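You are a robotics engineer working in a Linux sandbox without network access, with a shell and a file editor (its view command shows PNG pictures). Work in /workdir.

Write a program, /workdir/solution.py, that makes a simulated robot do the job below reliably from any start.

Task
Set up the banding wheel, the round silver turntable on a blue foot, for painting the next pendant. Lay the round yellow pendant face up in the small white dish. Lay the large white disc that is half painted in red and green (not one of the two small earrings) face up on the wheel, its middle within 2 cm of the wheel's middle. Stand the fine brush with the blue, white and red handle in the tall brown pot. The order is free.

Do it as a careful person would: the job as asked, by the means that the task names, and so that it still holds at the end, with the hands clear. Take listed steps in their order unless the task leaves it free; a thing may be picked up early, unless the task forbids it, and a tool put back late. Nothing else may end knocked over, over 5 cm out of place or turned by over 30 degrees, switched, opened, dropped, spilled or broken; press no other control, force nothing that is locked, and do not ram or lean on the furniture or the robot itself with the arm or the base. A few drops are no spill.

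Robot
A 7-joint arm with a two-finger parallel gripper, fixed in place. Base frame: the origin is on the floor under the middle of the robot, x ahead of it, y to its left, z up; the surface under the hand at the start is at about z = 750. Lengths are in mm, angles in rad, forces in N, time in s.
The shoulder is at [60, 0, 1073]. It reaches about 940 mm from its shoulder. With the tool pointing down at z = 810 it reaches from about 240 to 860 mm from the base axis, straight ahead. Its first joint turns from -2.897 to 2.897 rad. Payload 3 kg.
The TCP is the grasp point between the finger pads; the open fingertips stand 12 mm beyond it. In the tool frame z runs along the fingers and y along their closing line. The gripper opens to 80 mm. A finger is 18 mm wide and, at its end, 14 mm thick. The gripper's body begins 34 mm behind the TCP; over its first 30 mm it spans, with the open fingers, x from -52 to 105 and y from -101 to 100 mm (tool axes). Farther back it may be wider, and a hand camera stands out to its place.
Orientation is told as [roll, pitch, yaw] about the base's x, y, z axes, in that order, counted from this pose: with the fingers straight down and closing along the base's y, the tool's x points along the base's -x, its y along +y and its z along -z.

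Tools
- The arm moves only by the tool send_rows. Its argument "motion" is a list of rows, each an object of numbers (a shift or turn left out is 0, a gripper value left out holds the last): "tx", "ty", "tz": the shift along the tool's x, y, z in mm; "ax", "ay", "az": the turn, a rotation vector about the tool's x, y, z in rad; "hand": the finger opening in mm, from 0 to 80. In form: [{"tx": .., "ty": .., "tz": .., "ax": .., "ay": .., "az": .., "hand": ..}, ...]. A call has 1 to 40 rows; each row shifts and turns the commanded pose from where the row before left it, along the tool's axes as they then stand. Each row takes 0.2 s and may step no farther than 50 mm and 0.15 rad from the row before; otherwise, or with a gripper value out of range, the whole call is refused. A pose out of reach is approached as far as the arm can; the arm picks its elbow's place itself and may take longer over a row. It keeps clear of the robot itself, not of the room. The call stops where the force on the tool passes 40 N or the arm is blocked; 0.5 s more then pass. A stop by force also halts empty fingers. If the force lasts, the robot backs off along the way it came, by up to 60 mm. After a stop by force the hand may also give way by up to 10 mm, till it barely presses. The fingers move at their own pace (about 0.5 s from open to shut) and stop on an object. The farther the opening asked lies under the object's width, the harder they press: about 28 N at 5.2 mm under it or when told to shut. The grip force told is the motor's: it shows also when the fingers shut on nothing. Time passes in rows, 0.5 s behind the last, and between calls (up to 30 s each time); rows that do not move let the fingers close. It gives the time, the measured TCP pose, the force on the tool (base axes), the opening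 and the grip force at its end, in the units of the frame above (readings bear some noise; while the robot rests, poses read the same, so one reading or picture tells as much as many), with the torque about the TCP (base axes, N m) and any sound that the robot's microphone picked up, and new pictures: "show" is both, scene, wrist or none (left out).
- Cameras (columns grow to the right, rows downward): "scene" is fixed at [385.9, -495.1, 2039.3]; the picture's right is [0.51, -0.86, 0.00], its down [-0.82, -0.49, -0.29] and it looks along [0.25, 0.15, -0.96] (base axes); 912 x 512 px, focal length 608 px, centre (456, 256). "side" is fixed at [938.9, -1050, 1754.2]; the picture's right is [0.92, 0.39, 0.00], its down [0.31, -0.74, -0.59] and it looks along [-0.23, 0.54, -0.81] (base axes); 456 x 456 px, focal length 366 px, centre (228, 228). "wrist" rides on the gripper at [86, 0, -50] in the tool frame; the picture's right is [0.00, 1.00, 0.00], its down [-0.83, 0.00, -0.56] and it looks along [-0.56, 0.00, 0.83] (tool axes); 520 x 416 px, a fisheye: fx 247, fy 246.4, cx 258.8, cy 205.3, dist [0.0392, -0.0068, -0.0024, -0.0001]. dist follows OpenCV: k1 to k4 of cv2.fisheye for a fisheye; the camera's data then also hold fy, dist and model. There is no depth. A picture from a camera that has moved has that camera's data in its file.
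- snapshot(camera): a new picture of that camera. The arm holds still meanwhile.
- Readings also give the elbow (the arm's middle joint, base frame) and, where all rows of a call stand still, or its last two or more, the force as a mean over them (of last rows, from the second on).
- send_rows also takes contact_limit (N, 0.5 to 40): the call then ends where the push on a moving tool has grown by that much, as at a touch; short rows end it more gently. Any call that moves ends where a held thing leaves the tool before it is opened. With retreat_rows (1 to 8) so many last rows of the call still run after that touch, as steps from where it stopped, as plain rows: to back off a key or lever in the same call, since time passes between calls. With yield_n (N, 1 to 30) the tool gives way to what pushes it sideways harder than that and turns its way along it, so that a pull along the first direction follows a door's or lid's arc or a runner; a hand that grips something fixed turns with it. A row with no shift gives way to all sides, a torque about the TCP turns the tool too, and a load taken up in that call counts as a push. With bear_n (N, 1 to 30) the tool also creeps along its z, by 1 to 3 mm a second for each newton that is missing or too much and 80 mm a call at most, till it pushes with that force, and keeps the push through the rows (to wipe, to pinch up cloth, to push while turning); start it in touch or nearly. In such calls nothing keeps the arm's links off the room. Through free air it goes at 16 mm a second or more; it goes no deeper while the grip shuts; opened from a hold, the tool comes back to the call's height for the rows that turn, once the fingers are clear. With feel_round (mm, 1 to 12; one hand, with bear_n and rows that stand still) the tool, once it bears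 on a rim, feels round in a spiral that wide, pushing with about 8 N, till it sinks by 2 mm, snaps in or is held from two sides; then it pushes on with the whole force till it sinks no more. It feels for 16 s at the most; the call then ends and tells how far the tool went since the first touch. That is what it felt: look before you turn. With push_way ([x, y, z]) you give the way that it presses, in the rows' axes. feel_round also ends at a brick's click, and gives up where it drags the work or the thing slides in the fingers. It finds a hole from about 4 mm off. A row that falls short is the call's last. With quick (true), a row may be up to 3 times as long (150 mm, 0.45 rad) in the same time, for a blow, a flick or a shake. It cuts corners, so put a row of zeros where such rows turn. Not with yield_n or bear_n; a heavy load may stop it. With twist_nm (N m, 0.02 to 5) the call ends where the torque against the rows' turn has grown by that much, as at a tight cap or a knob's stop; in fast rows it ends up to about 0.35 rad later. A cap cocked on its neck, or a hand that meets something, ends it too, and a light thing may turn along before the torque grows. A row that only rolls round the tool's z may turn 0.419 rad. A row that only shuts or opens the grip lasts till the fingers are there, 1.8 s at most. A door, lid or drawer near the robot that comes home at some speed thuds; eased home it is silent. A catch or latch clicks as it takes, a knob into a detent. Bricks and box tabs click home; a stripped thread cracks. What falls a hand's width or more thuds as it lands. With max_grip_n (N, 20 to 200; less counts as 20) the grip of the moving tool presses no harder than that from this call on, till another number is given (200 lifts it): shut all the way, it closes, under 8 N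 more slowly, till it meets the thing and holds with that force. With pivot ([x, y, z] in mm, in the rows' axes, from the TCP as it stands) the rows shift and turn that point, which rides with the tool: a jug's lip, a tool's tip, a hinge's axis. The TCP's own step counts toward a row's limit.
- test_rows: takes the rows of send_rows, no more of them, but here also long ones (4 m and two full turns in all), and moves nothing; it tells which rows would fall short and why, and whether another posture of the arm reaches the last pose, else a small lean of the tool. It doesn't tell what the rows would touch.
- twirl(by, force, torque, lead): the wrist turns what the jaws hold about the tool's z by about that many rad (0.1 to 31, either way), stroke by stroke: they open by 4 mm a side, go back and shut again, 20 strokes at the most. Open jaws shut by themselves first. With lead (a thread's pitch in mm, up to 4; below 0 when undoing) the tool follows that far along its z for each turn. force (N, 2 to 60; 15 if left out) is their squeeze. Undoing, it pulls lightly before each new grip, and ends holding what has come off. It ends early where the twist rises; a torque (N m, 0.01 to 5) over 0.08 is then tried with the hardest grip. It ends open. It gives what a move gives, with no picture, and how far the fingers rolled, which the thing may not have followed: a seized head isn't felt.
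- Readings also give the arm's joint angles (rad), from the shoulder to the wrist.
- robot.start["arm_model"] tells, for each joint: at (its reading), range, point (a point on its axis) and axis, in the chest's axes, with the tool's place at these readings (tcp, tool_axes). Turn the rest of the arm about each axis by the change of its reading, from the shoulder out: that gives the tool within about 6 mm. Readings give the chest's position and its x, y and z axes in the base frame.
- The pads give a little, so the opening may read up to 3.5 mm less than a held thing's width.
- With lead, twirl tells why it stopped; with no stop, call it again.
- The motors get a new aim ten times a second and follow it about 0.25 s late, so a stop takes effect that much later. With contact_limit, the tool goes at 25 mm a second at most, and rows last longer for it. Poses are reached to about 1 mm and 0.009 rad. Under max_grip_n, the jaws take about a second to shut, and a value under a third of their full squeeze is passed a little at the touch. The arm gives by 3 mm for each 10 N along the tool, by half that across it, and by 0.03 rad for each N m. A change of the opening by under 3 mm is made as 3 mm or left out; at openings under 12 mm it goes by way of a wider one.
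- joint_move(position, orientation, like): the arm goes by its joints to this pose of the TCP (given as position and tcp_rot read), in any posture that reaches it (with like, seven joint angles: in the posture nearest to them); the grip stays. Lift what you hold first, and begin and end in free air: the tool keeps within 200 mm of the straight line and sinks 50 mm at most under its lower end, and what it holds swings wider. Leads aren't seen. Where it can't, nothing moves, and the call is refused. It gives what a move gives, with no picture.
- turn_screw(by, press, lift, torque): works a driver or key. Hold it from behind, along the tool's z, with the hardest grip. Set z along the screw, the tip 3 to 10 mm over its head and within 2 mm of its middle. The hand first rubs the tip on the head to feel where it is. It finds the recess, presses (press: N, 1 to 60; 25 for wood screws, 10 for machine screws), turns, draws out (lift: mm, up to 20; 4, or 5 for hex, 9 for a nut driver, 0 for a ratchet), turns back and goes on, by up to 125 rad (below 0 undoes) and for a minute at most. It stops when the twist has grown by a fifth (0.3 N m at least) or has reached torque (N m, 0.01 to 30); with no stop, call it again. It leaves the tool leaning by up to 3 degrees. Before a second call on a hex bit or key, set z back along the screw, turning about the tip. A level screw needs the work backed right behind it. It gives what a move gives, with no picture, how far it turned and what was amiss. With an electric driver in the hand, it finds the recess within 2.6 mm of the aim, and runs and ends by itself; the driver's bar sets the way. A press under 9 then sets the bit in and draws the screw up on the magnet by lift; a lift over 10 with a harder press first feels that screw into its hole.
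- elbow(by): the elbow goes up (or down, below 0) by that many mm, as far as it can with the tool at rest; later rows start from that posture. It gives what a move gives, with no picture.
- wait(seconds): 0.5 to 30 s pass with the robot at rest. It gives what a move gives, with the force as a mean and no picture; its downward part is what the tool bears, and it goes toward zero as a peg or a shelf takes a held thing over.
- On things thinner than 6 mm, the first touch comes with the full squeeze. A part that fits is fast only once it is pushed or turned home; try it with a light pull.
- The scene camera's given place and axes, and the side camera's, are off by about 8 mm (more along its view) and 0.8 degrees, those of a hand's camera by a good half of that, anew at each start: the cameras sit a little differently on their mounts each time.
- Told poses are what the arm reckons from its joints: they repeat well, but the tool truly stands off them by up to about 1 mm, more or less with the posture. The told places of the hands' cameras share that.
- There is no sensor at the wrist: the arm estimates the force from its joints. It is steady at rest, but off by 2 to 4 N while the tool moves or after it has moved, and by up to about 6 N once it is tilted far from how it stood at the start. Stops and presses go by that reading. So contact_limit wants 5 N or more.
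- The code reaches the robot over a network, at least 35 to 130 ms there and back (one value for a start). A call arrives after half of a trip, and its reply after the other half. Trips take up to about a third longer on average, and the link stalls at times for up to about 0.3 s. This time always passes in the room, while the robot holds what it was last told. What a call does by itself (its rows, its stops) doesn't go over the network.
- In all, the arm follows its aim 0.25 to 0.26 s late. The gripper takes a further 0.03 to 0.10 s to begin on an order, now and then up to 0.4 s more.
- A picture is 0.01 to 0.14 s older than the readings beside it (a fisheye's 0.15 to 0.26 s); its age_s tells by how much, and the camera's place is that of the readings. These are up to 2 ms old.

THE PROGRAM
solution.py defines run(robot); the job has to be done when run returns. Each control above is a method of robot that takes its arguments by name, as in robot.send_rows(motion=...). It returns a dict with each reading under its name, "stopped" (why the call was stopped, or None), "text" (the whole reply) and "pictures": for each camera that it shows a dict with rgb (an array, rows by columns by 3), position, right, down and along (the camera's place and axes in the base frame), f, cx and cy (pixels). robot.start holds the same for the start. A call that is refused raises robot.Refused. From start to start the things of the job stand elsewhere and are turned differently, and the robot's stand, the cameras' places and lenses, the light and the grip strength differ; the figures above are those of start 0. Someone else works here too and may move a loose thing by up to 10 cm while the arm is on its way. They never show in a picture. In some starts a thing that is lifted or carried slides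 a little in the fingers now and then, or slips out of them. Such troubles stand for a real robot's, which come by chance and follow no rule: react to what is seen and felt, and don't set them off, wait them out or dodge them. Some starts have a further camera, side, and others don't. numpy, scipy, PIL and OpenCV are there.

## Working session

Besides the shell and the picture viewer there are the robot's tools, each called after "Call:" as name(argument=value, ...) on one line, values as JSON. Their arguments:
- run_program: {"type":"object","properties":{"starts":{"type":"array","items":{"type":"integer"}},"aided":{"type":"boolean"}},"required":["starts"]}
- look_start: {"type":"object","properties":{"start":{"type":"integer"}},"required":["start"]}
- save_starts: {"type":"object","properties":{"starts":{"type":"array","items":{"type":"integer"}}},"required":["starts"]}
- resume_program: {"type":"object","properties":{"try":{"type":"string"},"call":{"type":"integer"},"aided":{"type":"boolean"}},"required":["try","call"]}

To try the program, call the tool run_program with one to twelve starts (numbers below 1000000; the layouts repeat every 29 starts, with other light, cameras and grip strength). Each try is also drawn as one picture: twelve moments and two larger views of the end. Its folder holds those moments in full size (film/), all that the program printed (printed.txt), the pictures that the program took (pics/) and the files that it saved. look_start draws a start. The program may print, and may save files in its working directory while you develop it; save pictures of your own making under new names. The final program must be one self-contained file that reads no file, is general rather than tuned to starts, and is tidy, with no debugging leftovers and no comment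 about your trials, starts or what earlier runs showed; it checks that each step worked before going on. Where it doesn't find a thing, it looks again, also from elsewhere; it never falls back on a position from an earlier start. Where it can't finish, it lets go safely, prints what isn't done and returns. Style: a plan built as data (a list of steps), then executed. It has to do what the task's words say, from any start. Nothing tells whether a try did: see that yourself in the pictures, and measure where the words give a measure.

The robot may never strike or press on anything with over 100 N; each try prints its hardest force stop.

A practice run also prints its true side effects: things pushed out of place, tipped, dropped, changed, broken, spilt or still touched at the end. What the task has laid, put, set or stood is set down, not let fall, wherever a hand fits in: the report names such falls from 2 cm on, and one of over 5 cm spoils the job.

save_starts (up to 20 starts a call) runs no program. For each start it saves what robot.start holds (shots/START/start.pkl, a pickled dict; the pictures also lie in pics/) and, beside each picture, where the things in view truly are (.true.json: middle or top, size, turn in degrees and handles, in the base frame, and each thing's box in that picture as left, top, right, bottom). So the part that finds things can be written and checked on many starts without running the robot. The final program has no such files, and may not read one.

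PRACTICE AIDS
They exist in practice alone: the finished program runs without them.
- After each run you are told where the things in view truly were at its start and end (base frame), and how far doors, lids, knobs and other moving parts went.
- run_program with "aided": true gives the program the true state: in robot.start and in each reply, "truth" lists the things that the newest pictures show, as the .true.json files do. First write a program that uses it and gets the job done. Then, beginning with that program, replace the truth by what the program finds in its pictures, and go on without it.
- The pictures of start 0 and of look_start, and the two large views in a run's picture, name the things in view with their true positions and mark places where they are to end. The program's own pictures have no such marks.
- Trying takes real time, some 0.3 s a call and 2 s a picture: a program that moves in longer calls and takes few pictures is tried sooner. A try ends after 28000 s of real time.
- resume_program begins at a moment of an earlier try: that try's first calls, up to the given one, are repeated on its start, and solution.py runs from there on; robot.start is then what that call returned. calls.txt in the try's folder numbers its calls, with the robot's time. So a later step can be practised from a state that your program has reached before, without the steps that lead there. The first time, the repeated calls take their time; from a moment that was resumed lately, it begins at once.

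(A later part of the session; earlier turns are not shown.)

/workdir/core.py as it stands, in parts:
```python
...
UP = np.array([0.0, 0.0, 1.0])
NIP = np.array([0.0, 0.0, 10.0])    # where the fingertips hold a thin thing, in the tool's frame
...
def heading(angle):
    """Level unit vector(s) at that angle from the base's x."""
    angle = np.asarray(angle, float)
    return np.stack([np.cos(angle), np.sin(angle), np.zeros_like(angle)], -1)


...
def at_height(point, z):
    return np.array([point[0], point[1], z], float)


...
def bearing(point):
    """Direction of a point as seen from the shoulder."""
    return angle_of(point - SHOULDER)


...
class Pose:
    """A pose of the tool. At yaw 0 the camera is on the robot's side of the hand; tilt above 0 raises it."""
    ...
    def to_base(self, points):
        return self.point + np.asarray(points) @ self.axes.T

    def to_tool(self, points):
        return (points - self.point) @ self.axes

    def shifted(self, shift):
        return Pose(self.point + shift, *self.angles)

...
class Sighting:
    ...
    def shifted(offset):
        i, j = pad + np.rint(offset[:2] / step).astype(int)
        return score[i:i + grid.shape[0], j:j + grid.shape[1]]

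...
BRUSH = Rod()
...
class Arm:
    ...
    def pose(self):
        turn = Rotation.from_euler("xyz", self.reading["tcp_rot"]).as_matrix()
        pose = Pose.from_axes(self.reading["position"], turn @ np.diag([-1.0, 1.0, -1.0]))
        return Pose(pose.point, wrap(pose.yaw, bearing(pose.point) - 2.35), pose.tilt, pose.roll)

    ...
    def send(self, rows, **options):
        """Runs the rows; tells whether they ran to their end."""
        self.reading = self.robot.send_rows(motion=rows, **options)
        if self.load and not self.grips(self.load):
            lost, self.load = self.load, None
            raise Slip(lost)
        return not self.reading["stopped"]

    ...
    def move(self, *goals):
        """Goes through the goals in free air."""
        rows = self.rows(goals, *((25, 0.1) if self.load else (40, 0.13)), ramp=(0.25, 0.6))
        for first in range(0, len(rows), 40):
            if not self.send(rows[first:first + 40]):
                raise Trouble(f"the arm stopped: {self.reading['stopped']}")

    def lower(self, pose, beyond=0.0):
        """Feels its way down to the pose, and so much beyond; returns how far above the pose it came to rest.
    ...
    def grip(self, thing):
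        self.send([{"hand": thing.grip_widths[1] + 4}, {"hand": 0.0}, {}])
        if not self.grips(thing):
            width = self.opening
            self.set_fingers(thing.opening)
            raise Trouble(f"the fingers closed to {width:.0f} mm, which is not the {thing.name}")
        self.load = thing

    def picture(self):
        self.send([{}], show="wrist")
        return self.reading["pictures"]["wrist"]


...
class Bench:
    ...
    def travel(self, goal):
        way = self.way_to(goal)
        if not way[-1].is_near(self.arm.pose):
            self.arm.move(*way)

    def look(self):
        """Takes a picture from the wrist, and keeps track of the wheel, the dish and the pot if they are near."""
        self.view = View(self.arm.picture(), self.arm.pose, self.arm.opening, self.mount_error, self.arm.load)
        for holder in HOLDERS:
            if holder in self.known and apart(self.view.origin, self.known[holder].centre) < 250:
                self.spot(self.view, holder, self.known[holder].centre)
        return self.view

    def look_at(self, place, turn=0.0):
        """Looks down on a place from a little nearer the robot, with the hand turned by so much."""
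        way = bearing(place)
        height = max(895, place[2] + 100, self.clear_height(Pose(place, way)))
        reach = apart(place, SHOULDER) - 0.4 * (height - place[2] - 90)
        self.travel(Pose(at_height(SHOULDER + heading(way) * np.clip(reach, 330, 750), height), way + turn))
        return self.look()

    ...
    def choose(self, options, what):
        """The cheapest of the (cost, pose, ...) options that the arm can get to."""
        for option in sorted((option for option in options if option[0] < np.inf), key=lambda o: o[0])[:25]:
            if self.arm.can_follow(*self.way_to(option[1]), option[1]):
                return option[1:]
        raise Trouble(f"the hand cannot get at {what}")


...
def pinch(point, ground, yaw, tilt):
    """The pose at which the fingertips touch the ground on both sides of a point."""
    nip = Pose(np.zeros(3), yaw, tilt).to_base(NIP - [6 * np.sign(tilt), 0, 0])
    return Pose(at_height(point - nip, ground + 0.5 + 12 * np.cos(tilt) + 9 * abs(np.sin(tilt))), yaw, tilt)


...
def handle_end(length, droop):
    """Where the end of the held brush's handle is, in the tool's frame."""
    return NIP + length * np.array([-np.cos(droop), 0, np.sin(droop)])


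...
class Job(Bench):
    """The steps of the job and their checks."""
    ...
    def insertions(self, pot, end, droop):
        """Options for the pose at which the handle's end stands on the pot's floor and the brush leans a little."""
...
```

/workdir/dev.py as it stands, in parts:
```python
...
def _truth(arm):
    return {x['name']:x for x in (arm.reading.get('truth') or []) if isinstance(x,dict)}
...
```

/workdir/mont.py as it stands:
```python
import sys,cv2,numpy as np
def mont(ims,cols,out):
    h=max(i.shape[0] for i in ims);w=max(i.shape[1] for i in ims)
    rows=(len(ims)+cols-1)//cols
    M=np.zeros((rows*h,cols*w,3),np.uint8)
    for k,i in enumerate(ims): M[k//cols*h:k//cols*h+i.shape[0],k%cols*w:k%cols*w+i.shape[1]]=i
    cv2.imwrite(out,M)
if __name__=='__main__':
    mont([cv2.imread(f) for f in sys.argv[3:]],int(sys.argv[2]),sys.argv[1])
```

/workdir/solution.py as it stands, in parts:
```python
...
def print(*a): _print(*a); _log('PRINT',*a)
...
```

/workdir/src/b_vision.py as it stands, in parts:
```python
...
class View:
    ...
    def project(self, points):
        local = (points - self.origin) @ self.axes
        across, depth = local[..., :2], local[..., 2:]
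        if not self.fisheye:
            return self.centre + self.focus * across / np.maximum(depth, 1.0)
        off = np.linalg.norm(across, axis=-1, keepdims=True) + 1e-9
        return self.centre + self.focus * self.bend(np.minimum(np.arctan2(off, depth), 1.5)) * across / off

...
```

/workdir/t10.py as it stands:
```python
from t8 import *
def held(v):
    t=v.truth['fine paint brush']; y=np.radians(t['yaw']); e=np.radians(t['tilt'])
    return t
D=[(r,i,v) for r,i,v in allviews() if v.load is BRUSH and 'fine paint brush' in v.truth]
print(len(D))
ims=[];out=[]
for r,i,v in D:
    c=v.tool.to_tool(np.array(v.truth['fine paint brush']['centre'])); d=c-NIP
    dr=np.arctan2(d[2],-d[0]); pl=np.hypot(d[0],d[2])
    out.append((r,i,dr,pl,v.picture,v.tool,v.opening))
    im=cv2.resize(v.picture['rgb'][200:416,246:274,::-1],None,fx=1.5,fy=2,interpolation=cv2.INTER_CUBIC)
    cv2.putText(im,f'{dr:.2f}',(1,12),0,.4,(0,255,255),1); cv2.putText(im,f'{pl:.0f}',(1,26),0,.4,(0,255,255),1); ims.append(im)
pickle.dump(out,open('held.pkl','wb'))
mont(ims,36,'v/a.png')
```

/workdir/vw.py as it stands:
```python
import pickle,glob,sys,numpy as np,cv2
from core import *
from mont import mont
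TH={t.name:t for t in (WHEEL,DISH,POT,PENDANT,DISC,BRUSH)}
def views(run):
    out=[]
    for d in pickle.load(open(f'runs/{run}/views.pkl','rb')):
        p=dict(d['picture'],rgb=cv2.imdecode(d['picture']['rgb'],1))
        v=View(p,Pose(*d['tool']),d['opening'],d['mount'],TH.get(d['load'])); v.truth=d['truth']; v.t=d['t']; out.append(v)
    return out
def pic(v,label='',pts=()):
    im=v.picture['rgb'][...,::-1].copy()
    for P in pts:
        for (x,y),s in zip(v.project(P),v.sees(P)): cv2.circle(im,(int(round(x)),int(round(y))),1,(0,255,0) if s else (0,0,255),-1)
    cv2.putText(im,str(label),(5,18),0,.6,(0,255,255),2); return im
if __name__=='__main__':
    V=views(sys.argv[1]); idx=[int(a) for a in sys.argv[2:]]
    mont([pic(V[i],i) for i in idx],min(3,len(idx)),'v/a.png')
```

View /workdir/v/a.png

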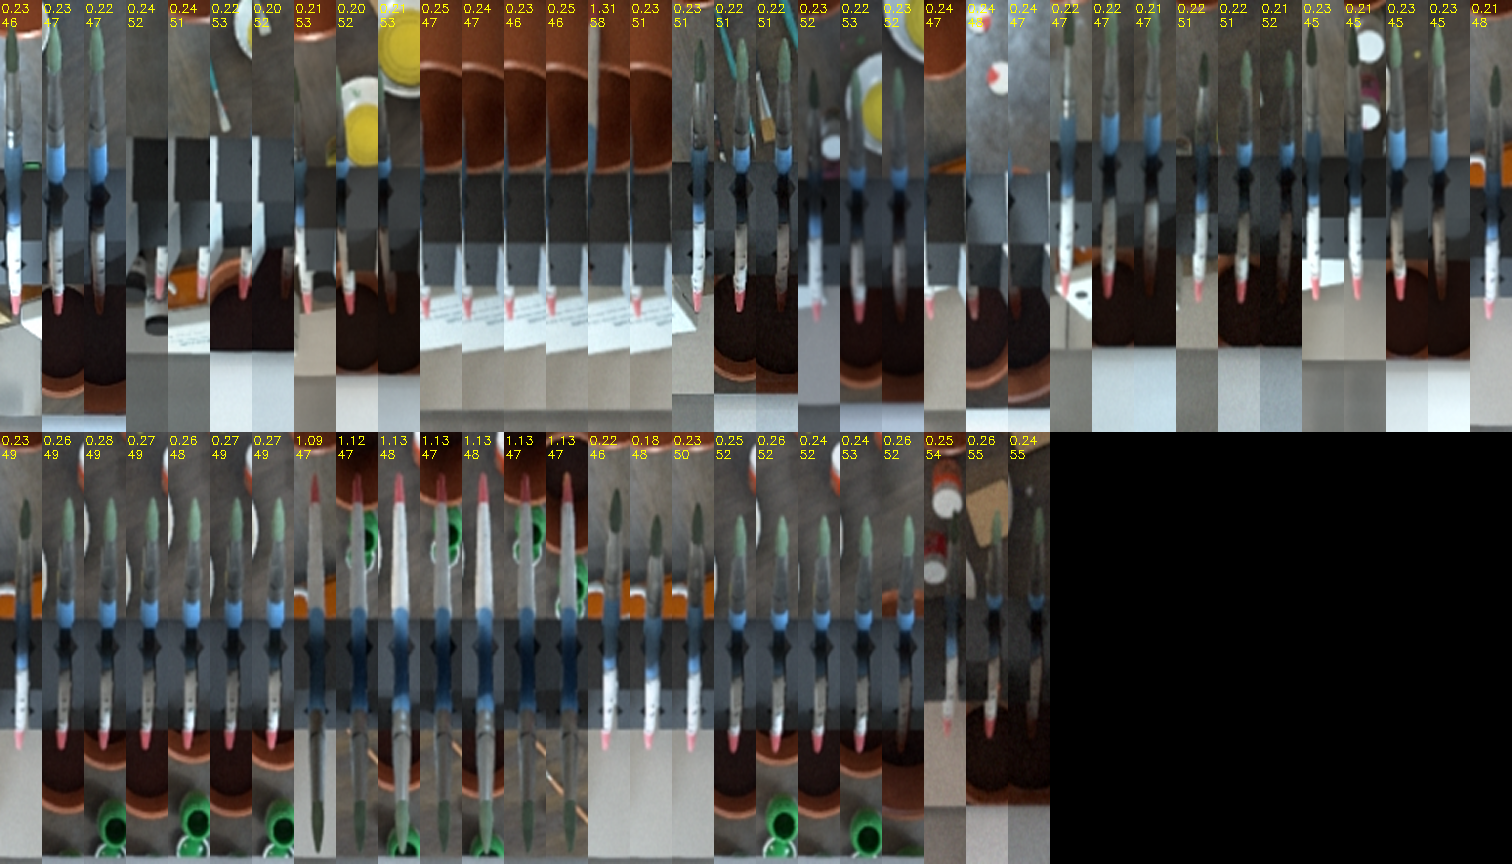

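```bash
cd /workdir && for r in runs/01[13]*; do echo $r $(awk '/CHOOSE the brush/{f=1} f' $r/log.txt | grep " 3  \[" | awk '{for(i=1;i<=NF;i++) if($i=="w") print $(i+1),$(i+2)}' | head -3); done; grep -n " 1[789][0-9]\.\| 20[0-9]\." runs/013_start7/calls.txt | head -30
```

```text
runs/011_start0 4.2 27.6 3.6 27.9
runs/011_start12 3.2 31.9
runs/011_start17 3.0 40.6
runs/011_start26 4.2 39.4 3.4 38.9 3.4 39.3
runs/013_start1 3.0 41.8
runs/013_start2 3.4 28.0
runs/013_start26 4.2 38.9 3.4 38.5
runs/013_start3 3.1 29.0 3.6 29.2
runs/013_start4 3.4 31.1
runs/013_start5 3.8 40.9 3.5 41.5
runs/013_start7 4.1 39.6 3.2 40.4 3.2 40.3
runs/013_start8 3.5 20.8 3.5 20.6
72:72 170.0 s send_rows
73:73 170.8 s send_rows
74:74 176.6 s send_rows
75:75 177.4 s send_rows
76:76 178.1 s test_rows
77:77 180.7 s send_rows
78:78 182.0 s send_rows
79:79 185.8 s send_rows
80:80 186.7 s send_rows
81:81 190.4 s send_rows
82:82 191.6 s send_rows
83:83 197.1 s send_rows
84:84 197.9 s send_rows
85:85 198.5 s test_rows
86:86 204.0 s send_rows
87:87 205.2 s send_rows
88:88 208.6 s send_rows
89:89 209.5 s send_rows
```

```bash
cd /workdir && cat > exp1.py <<'E'

def run(robot):
    job=Job(robot); arm=job.arm
    def rep(tag):
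        r=arm.reading; t={x['name']:x for x in r.get('truth',[])}.get('fine paint brush')
        s=''
        if t:
            d=arm.pose.to_tool(np.array(t['centre']))-NIP; s=f"droop {np.arctan2(d[2],-d[0]):.2f} place {np.hypot(d[0],d[2]):.0f} y {d[1]:.0f}"
        print(tag,r['t'],r['width'],r['gripper_force'],np.round(r['joint angles'] if 'joint angles' in r else r.get('joints',[0]),2),s)
    print(list(robot.start))
    p=arm.pose
    g=Pose(np.array([744.3,115.1,763.7]),p.yaw,-0.2)
    arm.lower(g,beyond=4); arm.grip(BRUSH); job.hang=157
    a=Pose(np.array([570.,254.,1023.]),bearing(np.array([570.,254.,1023.])),0)
    b=Pose(a.point,a.yaw-1.66,1.22)
    try:
        job.travel(a); arm.picture(); rep('up')
        for k in range(4):
            arm.move(b); arm.picture(); rep('b')
            arm.move(a); arm.picture(); rep('a')
    except Trouble as e:
        rep('lost'); print(arm.reading['text'][:600])
E
cat core.py exp1.py > solution.py
```

```text
(no output)
```

Call:
resume_program(try="runs/013_start7", call=80, aided=true)

```text
start 7: the program ran to its end; ended at 206 s after 7 calls; force stops 0; side effects: none; picture: runs/014_start7/film.png
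truly, at the start (base frame, mm): yellow pendant middle [300.0, 699.0, 805.0], turned 56.0 degrees; mixing dish middle [628.0, 417.0, 763.0], turned -84.0 degrees; half-painted pendant middle [551.0, 275.0, 751.0], turned -116.0 degrees; banding wheel top top [297.0, 665.0, 804.0], turned -45.0 degrees; fine paint brush middle [782.0, 188.0, 753.0], turned 162.0 degrees; brush pot middle [732.0, 326.0, 797.0], turned -67.0 degrees; bangle stand middle [1246.0, 271.0, 865.0], turned -45.0 degrees
truly, at the end (base frame, mm): yellow pendant middle [629.0, 417.0, 755.0], turned -22.0 degrees; mixing dish middle [629.0, 417.0, 763.0], turned -84.0 degrees; half-painted pendant middle [296.0, 666.0, 805.0], turned -72.0 degrees; banding wheel top top [297.0, 665.0, 804.0], turned -40.0 degrees; fine paint brush middle [545.0, 295.0, 753.0], turned 124.0 degrees; brush pot middle [732.0, 326.0, 797.0], turned -67.0 degrees; bangle stand middle [1246.0, 271.0, 865.0], turned -45.0 degrees; green paint jar middle [769.0, 246.0, 768.0], turned -53.0 degrees; green paint jar lid middle [777.0, 216.0, 755.0], turned -45.0 degrees; yellow paint jar lid middle [726.0, 483.0, 785.0], turned -23.0 degrees; white paint jar lid middle [790.0, 444.0, 785.0], turned -53.0 degrees; flat paint brush middle [403.0, 453.0, 754.0], turned -53.0 degrees; yellow paint jar middle [726.0, 483.0, 768.0], turned -23.0 degrees; resin brush middle [426.0, 476.0, 753.0], turned -49.0 degrees; orange paint jar lid middle [679.0, 543.0, 785.0], turned -79.0 degrees; white paint jar middle [790.0, 444.0, 768.0], turned -53.0 degrees
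truly, parts that move: banding wheel turns from 0 (shut) to 360 (open) degrees: 0 at the start, 0 to 4.6 on the way, 4.6 at the end
['stopped', 'text', 't', 'position', 'tcp_rot', 'ft_force', 'mean force', 'wrist_torque', 'width', 'gripper_force', 'joint angles', 'elbow', "joints allow a turn about the tool's z of", 'chest position', 'chest axes', 'truth', 'pictures', 'arm_model']
up 198.2 3.2 39.9 [ 0.18  0.12  0.29  2.06 -0.03  0.97  0.01] droop 0.21 place 47 y 1
b 204.3 3.2 40.1 [-0.06  0.33  0.21  1.99  1.11  1.46  0.84] droop 0.24 place 48 y -0
lost 206.1 0.0 31.1 [0.02 0.4  0.21 1.77 0.74 1.56 0.85] droop 0.75 place 267 y 9
t: 206.1
position: [570.5, 254.1, 1023.0]
tcp_rot: [-0.009, 0.969, -0.869]
ft_force: [-0.1, -2.2, 2.5]
wrist_torque: [-0.1, -0.18, -0.14]
width: 0.0
gripper_force: 31.1
joint angles: [0.016, 0.396, 0.208, 1.773, 0.74, 1.555, 0.852]
elbow: [255.8, 20.0, 1333.0]
joints allow a turn about the tool's z of: [1.222, -5.411]
chest position: [-0.1, -0.1, 1073.1]
chest axes: [[1.0, 0.0, 0.0001], [0.0, 1.0, 0.0], [-0.0001, 0.0, 1.0]]
heard: thud
stopped in row 6: the held thing left the tool; the commanded pose is now the measured one
```

```bash
cd /workdir && cat > exp1.py <<'E'

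def run(robot):
    job=Job(robot); arm=job.arm
    def rep(tag):
        r=arm.reading; t={x['name']:x for x in r.get('truth',[])}.get('fine paint brush')
        s=''
        if t:
            d=arm.pose.to_tool(np.array(t['centre']))-NIP; s=f"droop {np.arctan2(d[2],-d[0]):.2f} place {np.hypot(d[0],d[2]):.0f} y {d[1]:.0f} tilt {t['tilt']}"
        print(tag,r['t'],r['width'],r['gripper_force'],s)
    p=arm.pose
    g=pinch(Pose(np.array([744.3,115.1,763.7]),p.yaw,-0.2).to_base(NIP),750,p.yaw,TILT)
    arm.move(g.shifted(20*UP))
    arm.lower(g,beyond=4)
    if FORCE: arm.send([{}],max_grip_n=FORCE)
    arm.grip(BRUSH); job.hang=157; rep('grip')
    a=Pose(np.array([570.,254.,1023.]),bearing(np.array([570.,254.,1023.])),0)
    b=Pose(a.point,a.yaw-1.66,1.22)
    try:
        job.travel(a); arm.picture(); rep('up')
        for k in range(STILL):
            arm.send([{}]*35); arm.picture(); rep('still')
        for k in range(3):
            arm.move(b); arm.picture(); rep('b')
            arm.move(a); arm.picture(); rep('a')
    except Trouble as e:
        rep('lost')
E
(cat core.py; echo "TILT,FORCE,STILL=-0.2,0,3"; cat exp1.py) > solution.py
```

```text
(no output)
```

Call:
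resume_program(try="runs/013_start7", call=80, aided=true)

```text
start 7: the program ran to its end; ended at 258 s after 22 calls; force stops 0; side effects: none; picture: runs/015_start7/film.png
truly, at the start (base frame, mm): yellow pendant middle [300.0, 699.0, 805.0], turned 56.0 degrees; mixing dish middle [628.0, 417.0, 763.0], turned -84.0 degrees; half-painted pendant middle [551.0, 275.0, 751.0], turned -116.0 degrees; banding wheel top top [297.0, 665.0, 804.0], turned -45.0 degrees; fine paint brush middle [782.0, 188.0, 753.0], turned 162.0 degrees; brush pot middle [732.0, 326.0, 797.0], turned -67.0 degrees; bangle stand middle [1246.0, 271.0, 865.0], turned -45.0 degrees
truly, at the end (base frame, mm): yellow pendant middle [629.0, 417.0, 755.0], turned -22.0 degrees; mixing dish middle [629.0, 417.0, 763.0], turned -84.0 degrees; half-painted pendant middle [296.0, 666.0, 805.0], turned -72.0 degrees; banding wheel top top [297.0, 665.0, 804.0], turned -40.0 degrees; fine paint brush middle [476.0, 322.0, 753.0], turned 143.0 degrees; brush pot middle [732.0, 326.0, 797.0], turned -67.0 degrees; bangle stand middle [1246.0, 271.0, 865.0], turned -45.0 degrees; green paint jar middle [769.0, 246.0, 768.0], turned -53.0 degrees; green paint jar lid middle [777.0, 216.0, 755.0], turned -45.0 degrees; yellow paint jar lid middle [726.0, 483.0, 785.0], turned -23.0 degrees; white paint jar lid middle [790.0, 444.0, 785.0], turned -53.0 degrees; flat paint brush middle [403.0, 453.0, 754.0], turned -53.0 degrees; resin brush middle [426.0, 476.0, 753.0], turned -49.0 degrees; yellow paint jar middle [726.0, 483.0, 768.0], turned -23.0 degrees; orange paint jar lid middle [679.0, 543.0, 785.0], turned -79.0 degrees; white paint jar middle [790.0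, 444.0, 768.0], turned -53.0 degrees
grip 192.5 3.5 39.7 droop 0.21 place 41 y 1 tilt 1
up 199.0 3.5 40.0 droop 0.21 place 41 y 1 tilt 12
still 207.5 3.5 40.0 droop 0.21 place 41 y 1 tilt 12
still 216.0 3.5 40.4 droop 0.21 place 41 y 1 tilt 12
still 224.5 3.5 39.6 droop 0.21 place 41 y 1 tilt 12
b 230.6 3.5 39.9 droop 0.24 place 41 y -0 tilt 82
a 236.7 3.5 39.8 droop 0.22 place 41 y 1 tilt 12
b 242.8 3.5 40.1 droop 0.26 place 41 y -0 tilt 82
a 248.9 3.5 40.0 droop 0.22 place 43 y 1 tilt 12
b 255.0 3.5 39.8 droop 0.27 place 42 y -0 tilt 82
lost 257.5 0.0 30.7 droop 1.21 place 284 y 7 tilt 0
```

```bash
cd /workdir && (cat core.py; echo "TILT,FORCE,STILL=0.0,0,0"; cat exp1.py) > solution.py
```

```text
(no output)
```

Call:
resume_program(try="runs/013_start7", call=80, aided=true)

```text
start 7: the program ran to its end; ended at 227 s after 14 calls; force stops 0; side effects: none; picture: runs/016_start7/film.png
truly, at the start (base frame, mm): yellow pendant middle [300.0, 699.0, 805.0], turned 56.0 degrees; mixing dish middle [628.0, 417.0, 763.0], turned -84.0 degrees; half-painted pendant middle [551.0, 275.0, 751.0], turned -116.0 degrees; banding wheel top top [297.0, 665.0, 804.0], turned -45.0 degrees; fine paint brush middle [782.0, 188.0, 753.0], turned 162.0 degrees; brush pot middle [732.0, 326.0, 797.0], turned -67.0 degrees; bangle stand middle [1246.0, 271.0, 865.0], turned -45.0 degrees
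truly, at the end (base frame, mm): yellow pendant middle [629.0, 417.0, 755.0], turned -22.0 degrees; mixing dish middle [629.0, 417.0, 763.0], turned -84.0 degrees; half-painted pendant middle [296.0, 666.0, 805.0], turned -72.0 degrees; banding wheel top top [297.0, 665.0, 804.0], turned -40.0 degrees; fine paint brush middle [531.0, 289.0, 753.0], turned 139.0 degrees; brush pot middle [732.0, 326.0, 797.0], turned -67.0 degrees; bangle stand middle [1246.0, 271.0, 865.0], turned -45.0 degrees; green paint jar middle [769.0, 246.0, 768.0], turned -53.0 degrees; green paint jar lid middle [777.0, 216.0, 755.0], turned -45.0 degrees; yellow paint jar lid middle [726.0, 483.0, 785.0], turned -23.0 degrees; white paint jar lid middle [790.0, 444.0, 785.0], turned -53.0 degrees; flat paint brush middle [403.0, 453.0, 754.0], turned -53.0 degrees; resin brush middle [426.0, 476.0, 753.0], turned -49.0 degrees; yellow paint jar middle [726.0, 483.0, 768.0], turned -23.0 degrees; orange paint jar lid middle [679.0, 543.0, 785.0], turned -79.0 degrees; white paint jar middle [790.0, 444.0, 768.0], turned -53.0 degrees
grip 192.7 3.5 39.4 droop -0.02 place 47 y 1 tilt 0
up 199.1 3.5 40.0 droop -0.02 place 46 y 1 tilt 1
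b 205.2 3.5 40.2 droop 0.02 place 46 y 1 tilt 71
a 211.3 3.5 40.2 droop -0.02 place 48 y 1 tilt 1
b 217.4 3.5 40.2 droop 0.02 place 47 y -0 tilt 70
a 223.5 3.2 39.7 droop -0.01 place 50 y 1 tilt 0
lost 227.3 0.0 31.3 droop 0.84 place 265 y 0 tilt 1
```

```bash
cd /workdir && (cat core.py; echo "TILT,FORCE,STILL=-0.2,22,0"; cat exp1.py) > solution.py
```

```text
(no output)
```

Call:
resume_program(try="runs/013_start7", call=80, aided=true)

```text
start 7: the program ran to its end; ended at 233 s after 17 calls; force stops 0; side effects: none; picture: runs/017_start7/film.png
truly, at the start (base frame, mm): yellow pendant middle [300.0, 699.0, 805.0], turned 56.0 degrees; mixing dish middle [628.0, 417.0, 763.0], turned -84.0 degrees; half-painted pendant middle [551.0, 275.0, 751.0], turned -116.0 degrees; banding wheel top top [297.0, 665.0, 804.0], turned -45.0 degrees; fine paint brush middle [782.0, 188.0, 753.0], turned 162.0 degrees; brush pot middle [732.0, 326.0, 797.0], turned -67.0 degrees; bangle stand middle [1246.0, 271.0, 865.0], turned -45.0 degrees
truly, at the end (base frame, mm): yellow pendant middle [629.0, 417.0, 755.0], turned -22.0 degrees; mixing dish middle [629.0, 417.0, 763.0], turned -84.0 degrees; half-painted pendant middle [296.0, 666.0, 805.0], turned -72.0 degrees; banding wheel top top [297.0, 665.0, 804.0], turned -40.0 degrees; fine paint brush middle [477.0, 335.0, 753.0], turned 139.0 degrees; brush pot middle [732.0, 326.0, 797.0], turned -67.0 degrees; bangle stand middle [1246.0, 271.0, 865.0], turned -45.0 degrees; green paint jar middle [769.0, 246.0, 768.0], turned -53.0 degrees; green paint jar lid middle [777.0, 216.0, 755.0], turned -45.0 degrees; yellow paint jar lid middle [726.0, 483.0, 785.0], turned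 -23.0 degrees; white paint jar lid middle [790.0, 444.0, 785.0], turned -53.0 degrees; flat paint brush middle [403.0, 453.0, 754.0], turned -53.0 degrees; yellow paint jar middle [726.0, 483.0, 768.0], turned -23.0 degrees; resin brush middle [426.0, 476.0, 753.0], turned -49.0 degrees; orange paint jar lid middle [679.0, 543.0, 785.0], turned -79.0 degrees; white paint jar middle [790.0, 444.0, 768.0], turned -53.0 degrees
grip 193.8 3.8 21.2 droop 0.21 place 42 y 1 tilt 1
up 200.3 3.8 20.6 droop 0.23 place 46 y 1 tilt 12
b 206.4 3.8 21.0 droop 0.26 place 45 y 0 tilt 82
a 212.5 3.8 20.1 droop 0.23 place 46 y 0 tilt 13
b 218.6 3.8 19.9 droop 0.27 place 46 y -1 tilt 82
a 224.7 3.8 20.1 droop 0.23 place 47 y 0 tilt 13
b 230.8 3.8 20.4 droop 0.28 place 45 y -1 tilt 82
lost 233.3 0.0 30.6 droop 1.22 place 287 y 15 tilt 0
```

```bash
cd /workdir && awk '/CHOOSE the brush/{f=1} f' runs/013_start5/log.txt | grep -A3 " 3  \[" | cut -c1-140; tail -45 runs/013_start5/calls.txt | tr '\n' ';'
```

```text
  t 145.4 3  [798.1 183.6 761.7] [-32.   0.] w 3.8 40.9 F [-0.2, 0.4, 1.4]  
  t 149.1 15  [799.7 152.6 876.7] [-0.  0.] w 3.8 40.7 F [-0.1, -0.1, 0.2]  
  t 155.7 29 guard [799.3 152.5 761.8] [-0.  0.] w 3.8 41.3 F [-0.5, 0.4, 2.9] stopped in row 29: touch  
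  t 156.7 1  [799.3 152.5 761.8] [-0.  0.] w 17.1 0.1 F [0.2, -0.1, 1.8]  
--
  t 189.2 3  [736.3 140.  763.3] [  0. -12.] w 3.5 41.5 F [-0.5, -0.7, -0.1]  
  t 194.4 23  [ 661.   291.4 1022.3] [-0.  0.] w 3.5 41.2 F [0.8, -2.1, -0.2]  
 spot brown pot (array([702.4, 382.1, 845. ]), 0.7)
LOOK 25
63 135.5 s send_rows;64 139.3 s send_rows;65 140.1 s send_rows;66 143.8 s send_rows;67 145.4 s send_rows;68 149.1 s send_rows;69 155.7 s send_rows;70 156.7 s send_rows;71 159.5 s send_rows;72 160.8 s send_rows;73 162.4 s send_rows;74 163.2 s send_rows;75 167.0 s send_rows;76 167.8 s send_rows;77 173.4 s send_rows;78 174.2 s send_rows;79 174.8 s test_rows;80 178.2 s send_rows;81 179.5 s send_rows;82 183.3 s send_rows;83 184.1 s send_rows;84 187.8 s send_rows;85 189.2 s send_rows;86 194.4 s send_rows;87 195.2 s send_rows;88 197.2 s send_rows;89 198.0 s send_rows;90 198.6 s test_rows;91 207.2 s send_rows;92 208.1 s send_rows;93 208.9 s send_rows;94 217.1 s send_rows;95 217.9 s send_rows;96 219.0 s send_rows;97 220.7 s send_rows;98 221.9 s send_rows;99 230.1 s send_rows;100 230.9 s send_rows;101 233.2 s send_rows;102 234.1 s send_rows;103 237.2 s send_rows;104 238.0 s send_rows;105 242.1 s send_rows;106 242.9 s send_rows;107 246.7 s send_rows;
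```

```bash
cd /workdir && cat > exp2.py <<'E'

def run(robot):
    job=Job(robot); arm=job.arm
    def rep(tag):
        r=arm.reading; t={x['name']:x for x in r.get('truth',[])}.get('fine paint brush')
        s=''
        if t:
            d=arm.pose.to_tool(np.array(t['centre']))-NIP; s=f"droop {np.arctan2(d[2],-d[0]):.2f} place {np.hypot(d[0],d[2]):.0f} y {d[1]:.0f} tilt {t['tilt']}"
        print(tag,r['t'],r['width'],r['gripper_force'],s)
    arm.load=BRUSH; job.hang=157
    a=Pose(np.array([570.,254.,1023.]),bearing(np.array([570.,254.,1023.])),0)
    b=Pose(a.point,a.yaw-1.66,1.22)
    try:
        job.travel(a); arm.picture(); rep('up')
        for k in range(4):
            arm.move(b,a,b); arm.picture(); rep('b')
            arm.move(a)
    except Trouble as e:
        rep('lost')
E
cat core.py exp2.py > solution.py
```

```text
(no output)
```

Call:
resume_program(try="runs/013_start5", call=85, aided=true)

```text
start 5: the program ran to its end; ended at 280 s after 18 calls; force stops 0; side effects: fine brush is still touched; picture: runs/018_start5/film.png
truly, at the start (base frame, mm): yellow pendant middle [288.0, 646.0, 805.0], turned 128.0 degrees; mixing dish middle [574.0, 507.0, 763.0], turned 3.0 degrees; half-painted pendant middle [503.0, 339.0, 751.0], turned -4.0 degrees; banding wheel top top [297.0, 665.0, 804.0], turned -45.0 degrees; fine paint brush middle [782.0, 188.0, 753.0], turned 162.0 degrees; brush pot middle [691.0, 307.0, 797.0], turned 105.0 degrees; bangle stand middle [1283.0, 282.0, 865.0], turned 122.0 degrees; flat paint brush middle [403.0, 453.0, 754.0], turned -53.0 degrees; banding wheel middle [297.0, 665.0, 798.0], turned to -0.0 degrees (shut 0.0, open 360.0); resin brush middle [426.0, 476.0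, 753.0], turned -49.0 degrees; pencil middle [184.0, 636.0, 754.0], turned -41.0 degrees; banding wheel base middle [297.0, 665.0, 768.0], turned -45.0 degrees
truly, at the end (base frame, mm): yellow pendant middle [575.0, 507.0, 755.0], turned 51.0 degrees; mixing dish middle [575.0, 506.0, 763.0], turned 3.0 degrees; half-painted pendant middle [298.0, 664.0, 805.0], turned 29.0 degrees; banding wheel top top [297.0, 665.0, 804.0], turned -44.0 degrees; fine paint brush middle [609.0, 273.0, 1002.0], turned -154.0 degrees; brush pot middle [703.0, 381.0, 797.0], turned 106.0 degrees; bangle stand middle [1283.0, 282.0, 865.0], turned 122.0 degrees; green paint jar middle [769.0, 246.0, 768.0], turned -53.0 degrees; green paint jar lid middle [777.0, 216.0, 755.0], turned -45.0 degrees; yellow paint jar lid middle [726.0, 483.0, 785.0], turned -23.0 degrees; white paint jar lid middle [790.0, 444.0, 785.0], turned -53.0 degrees; flat paint brush middle [403.0, 453.0, 754.0], turned -53.0 degrees; resin brush middle [426.0, 476.0, 753.0], turned -49.0 degrees; yellow paint jar middle [726.0, 483.0, 768.0], turned -23.0 degrees; orange paint jar lid middle [679.0, 543.0, 785.0], turned -79.0 degrees; white paint jar middle [790.0, 444.0, 768.0], turned -53.0 degrees
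truly, parts that move: banding wheel turns from 0 (shut) to 360 (open) degrees: -0 at the start, -0 to 1.7 on the way, 1.2 at the end
up 195.4 3.5 40.8 droop 0.21 place 45 y -1 tilt 12
b 211.3 3.5 40.8 droop 0.24 place 45 y -0 tilt 82
b 232.4 3.5 41.5 droop 0.22 place 45 y -0 tilt 82
b 253.5 3.5 40.4 droop 0.22 place 45 y -0 tilt 82
b 274.6 3.5 40.6 droop 0.22 place 45 y -0 tilt 81
```

```bash
cd /workdir && cat > exp3.py <<'E'

def run(robot):
    job=Job(robot); arm=job.arm
    arm.load=BRUSH; job.hang=157
    pot=np.array([703.,381,845]); w=np.array([297.,665,804])
    try:
        arm.send([{}],max_grip_n=20)
        for depth in (8,16,23,30,36):
            y=bearing(w)+np.pi*.5
            p=Pose(w+heading(y)*(75+22)+[0,0,12],y,0.0)
            job.travel(p.shifted(UP*150)); arm.move(p.shifted(UP*10)); arm.move(p.shifted(-UP*(depth-8))); 
            job.look_at(pot)
            t=_truth(arm)['fine paint brush']; d=arm.pose.to_tool(np.array(t['centre']))-NIP; dr=np.arctan2(d[2],-d[0]); print(depth,round(dr,2),round(np.hypot(d[0],d[2])))
            end=handle_end(140,dr); pose,=job.choose(job.insertions(pot,end,dr),'pot')
            up=pose.shifted(pot+30*UP-pose.to_base(end))
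            job.travel(up.shifted(-120*heading(up.yaw))); job.look()
            job.travel(up); job.look()
    except Trouble as e:
        print(e)
E
cat core.py exp3.py dev.py > solution.py
```

```text
(no output)
```

Call:
resume_program(try="runs/013_start5", call=85, aided=true)

```text
start 5: the program ran to its end; ended at 395 s after 61 calls; force stops 0; side effects: fine brush is still touched; picture: runs/019_start5/film.png
truly, at the start (base frame, mm): yellow pendant middle [288.0, 646.0, 805.0], turned 128.0 degrees; mixing dish middle [574.0, 507.0, 763.0], turned 3.0 degrees; half-painted pendant middle [503.0, 339.0, 751.0], turned -4.0 degrees; banding wheel top top [297.0, 665.0, 804.0], turned -45.0 degrees; fine paint brush middle [782.0, 188.0, 753.0], turned 162.0 degrees; brush pot middle [691.0, 307.0, 797.0], turned 105.0 degrees; bangle stand middle [1283.0, 282.0, 865.0], turned 122.0 degrees; flat paint brush middle [403.0, 453.0, 754.0], turned -53.0 degrees; banding wheel middle [297.0, 665.0, 798.0], turned to -0.0 degrees (shut 0.0, open 360.0); resin brush middle [426.0, 476.0, 753.0], turned -49.0 degrees; pencil middle [184.0, 636.0, 754.0], turned -41.0 degrees; banding wheel base middle [297.0, 665.0, 768.0], turned -45.0 degrees
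truly, at the end (base frame, mm): yellow pendant middle [575.0, 507.0, 755.0], turned 51.0 degrees; mixing dish middle [575.0, 506.0, 763.0], turned 3.0 degrees; half-painted pendant middle [298.0, 664.0, 805.0], turned 33.0 degrees; banding wheel top top [297.0, 665.0, 804.0], turned -40.0 degrees; fine paint brush middle [697.0, 395.0, 977.0], turned -64.0 degrees; brush pot middle [703.0, 381.0, 797.0], turned 106.0 degrees; bangle stand middle [1283.0, 282.0, 865.0], turned 122.0 degrees; yellow paint jar lid middle [726.0, 483.0, 785.0], turned -23.0 degrees; white paint jar lid middle [790.0, 444.0, 785.0], turned -53.0 degrees; yellow paint jar middle [726.0, 483.0, 768.0], turned -23.0 degrees; white paint jar middle [790.0, 444.0, 768.0], turned -53.0 degrees; black paint jar lid middle [788.0, 511.0, 785.0], turned -70.0 degrees; orange paint jar lid middle [679.0, 543.0, 785.0], turned -79.0 degrees; black paint jar middle [788.0, 511.0, 768.0], turned -70.0 degrees; pink paint jar lid middle [857.0, 481.0, 785.0], turned -33.0 degrees; orange paint jar middle [679.0, 543.0, 768.0], turned -79.0 degrees
truly, parts that move: banding wheel turns from 0 (shut) to 360 (open) degrees: -0 at the start, -0 to 2.6 on the way, 0.3 at the end
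8 0.22 45
16 0.27 45
23 0.37 45
30 0.36 45
36 0.17 44
```

```bash
cd /workdir && cat > exp3.py <<'E'

def run(robot):
    job=Job(robot); arm=job.arm
    arm.load=BRUSH; job.hang=157
    pot=np.array([703.,381,845]); w=np.array([297.,665,804]); dr=0.22
    try:
        arm.send([{}],max_grip_n=20)
        for k in range(5):
            y=bearing(w)+1.9
            p=Pose(np.zeros(3),y,np.pi/2-dr); p=p.shifted(at_height(w-heading(y)*88,768)-p.to_base(handle_end(140,dr)))
            job.travel(p.shifted(UP*120)); arm.move(p); arm.move(p.shifted(heading(y)*31)); 
            job.look_at(pot)
            t=_truth(arm)['fine paint brush']; d=arm.pose.to_tool(np.array(t['centre']))-NIP; dr=np.arctan2(d[2],-d[0]); print(k,round(dr,2),round(np.hypot(d[0],d[2])))
            end=handle_end(140,dr); pose,=job.choose(job.insertions(pot,end,dr),'pot')
            up=pose.shifted(pot+30*UP-pose.to_base(end))
            job.travel(up.shifted(120*heading(up.yaw))); job.look()
            job.travel(up); job.look()
    except Trouble as e:
        print(e)
E
cat core.py exp3.py dev.py > solution.py
```

```text
(no output)
```

Call:
resume_program(try="runs/013_start5", call=85, aided=true)

```text
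start 5: the program ran to its end; ended at 385 s after 57 calls; force stops 0; side effects: fine brush is still touched; picture: runs/020_start5/film.png
truly, at the start (base frame, mm): yellow pendant middle [288.0, 646.0, 805.0], turned 128.0 degrees; mixing dish middle [574.0, 507.0, 763.0], turned 3.0 degrees; half-painted pendant middle [503.0, 339.0, 751.0], turned -4.0 degrees; banding wheel top top [297.0, 665.0, 804.0], turned -45.0 degrees; fine paint brush middle [782.0, 188.0, 753.0], turned 162.0 degrees; brush pot middle [691.0, 307.0, 797.0], turned 105.0 degrees; bangle stand middle [1283.0, 282.0, 865.0], turned 122.0 degrees; flat paint brush middle [403.0, 453.0, 754.0], turned -53.0 degrees; banding wheel middle [297.0, 665.0, 798.0], turned to -0.0 degrees (shut 0.0, open 360.0); resin brush middle [426.0, 476.0, 753.0], turned -49.0 degrees; pencil middle [184.0, 636.0, 754.0], turned -41.0 degrees; banding wheel base middle [297.0, 665.0, 768.0], turned -45.0 degrees
truly, at the end (base frame, mm): yellow pendant middle [575.0, 507.0, 755.0], turned 51.0 degrees; mixing dish middle [575.0, 506.0, 763.0], turned 3.0 degrees; half-painted pendant middle [298.0, 664.0, 805.0], turned 27.0 degrees; banding wheel top top [297.0, 665.0, 804.0], turned -46.0 degrees; fine paint brush middle [697.0, 394.0, 967.0], turned 117.0 degrees; brush pot middle [703.0, 381.0, 797.0], turned 106.0 degrees; bangle stand middle [1283.0, 282.0, 865.0], turned 122.0 degrees; yellow paint jar lid middle [726.0, 483.0, 785.0], turned -23.0 degrees; white paint jar lid middle [790.0, 444.0, 785.0], turned -53.0 degrees; yellow paint jar middle [726.0, 483.0, 768.0], turned -23.0 degrees; orange paint jar lid middle [679.0, 543.0, 785.0], turned -79.0 degrees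; black paint jar lid middle [788.0, 511.0, 785.0], turned -70.0 degrees; white paint jar middle [790.0, 444.0, 768.0], turned -53.0 degrees; orange paint jar middle [679.0, 543.0, 768.0], turned -79.0 degrees; black paint jar middle [788.0, 511.0, 768.0], turned -70.0 degrees; pink paint jar lid middle [857.0, 481.0, 785.0], turned -33.0 degrees
truly, parts that move: banding wheel turns from 0 (shut) to 360 (open) degrees: -0 at the start, -0.8 to 1.2 on the way, -0.8 at the end
0 0.39 45
1 0.56 46
2 0.74 46
3 0.96 47
4 1.18 47
```

```bash
cd /workdir && sed -i "s/in allviews() if/in allviews(('011','013','019','020')) if/" t10.py && python3 - <<'E'
s=open('/workdir/t10.py').read()
s=s.replace("im=cv2.resize(v.picture['rgb'][200:416,246:274,::-1]","cx=int(v.project(v.tool.to_base(NIP))[0]); im=cv2.resize(v.picture['rgb'][200:416,cx-14:cx+14,::-1]").replace("out.append((r,i,dr,pl,v.picture,v.tool,v.opening))","out.append((r,i,dr,pl,v))").replace("mont(ims,36","mont(ims[-36:],36")
open('/workdir/t10.py','w').write(s)
E
python3 t10.py; python3 vw.py 020_start5 0 1 2 4 7 13; cp v/a.png v/b.png; python3 t10.py
```

```text
91
91
```

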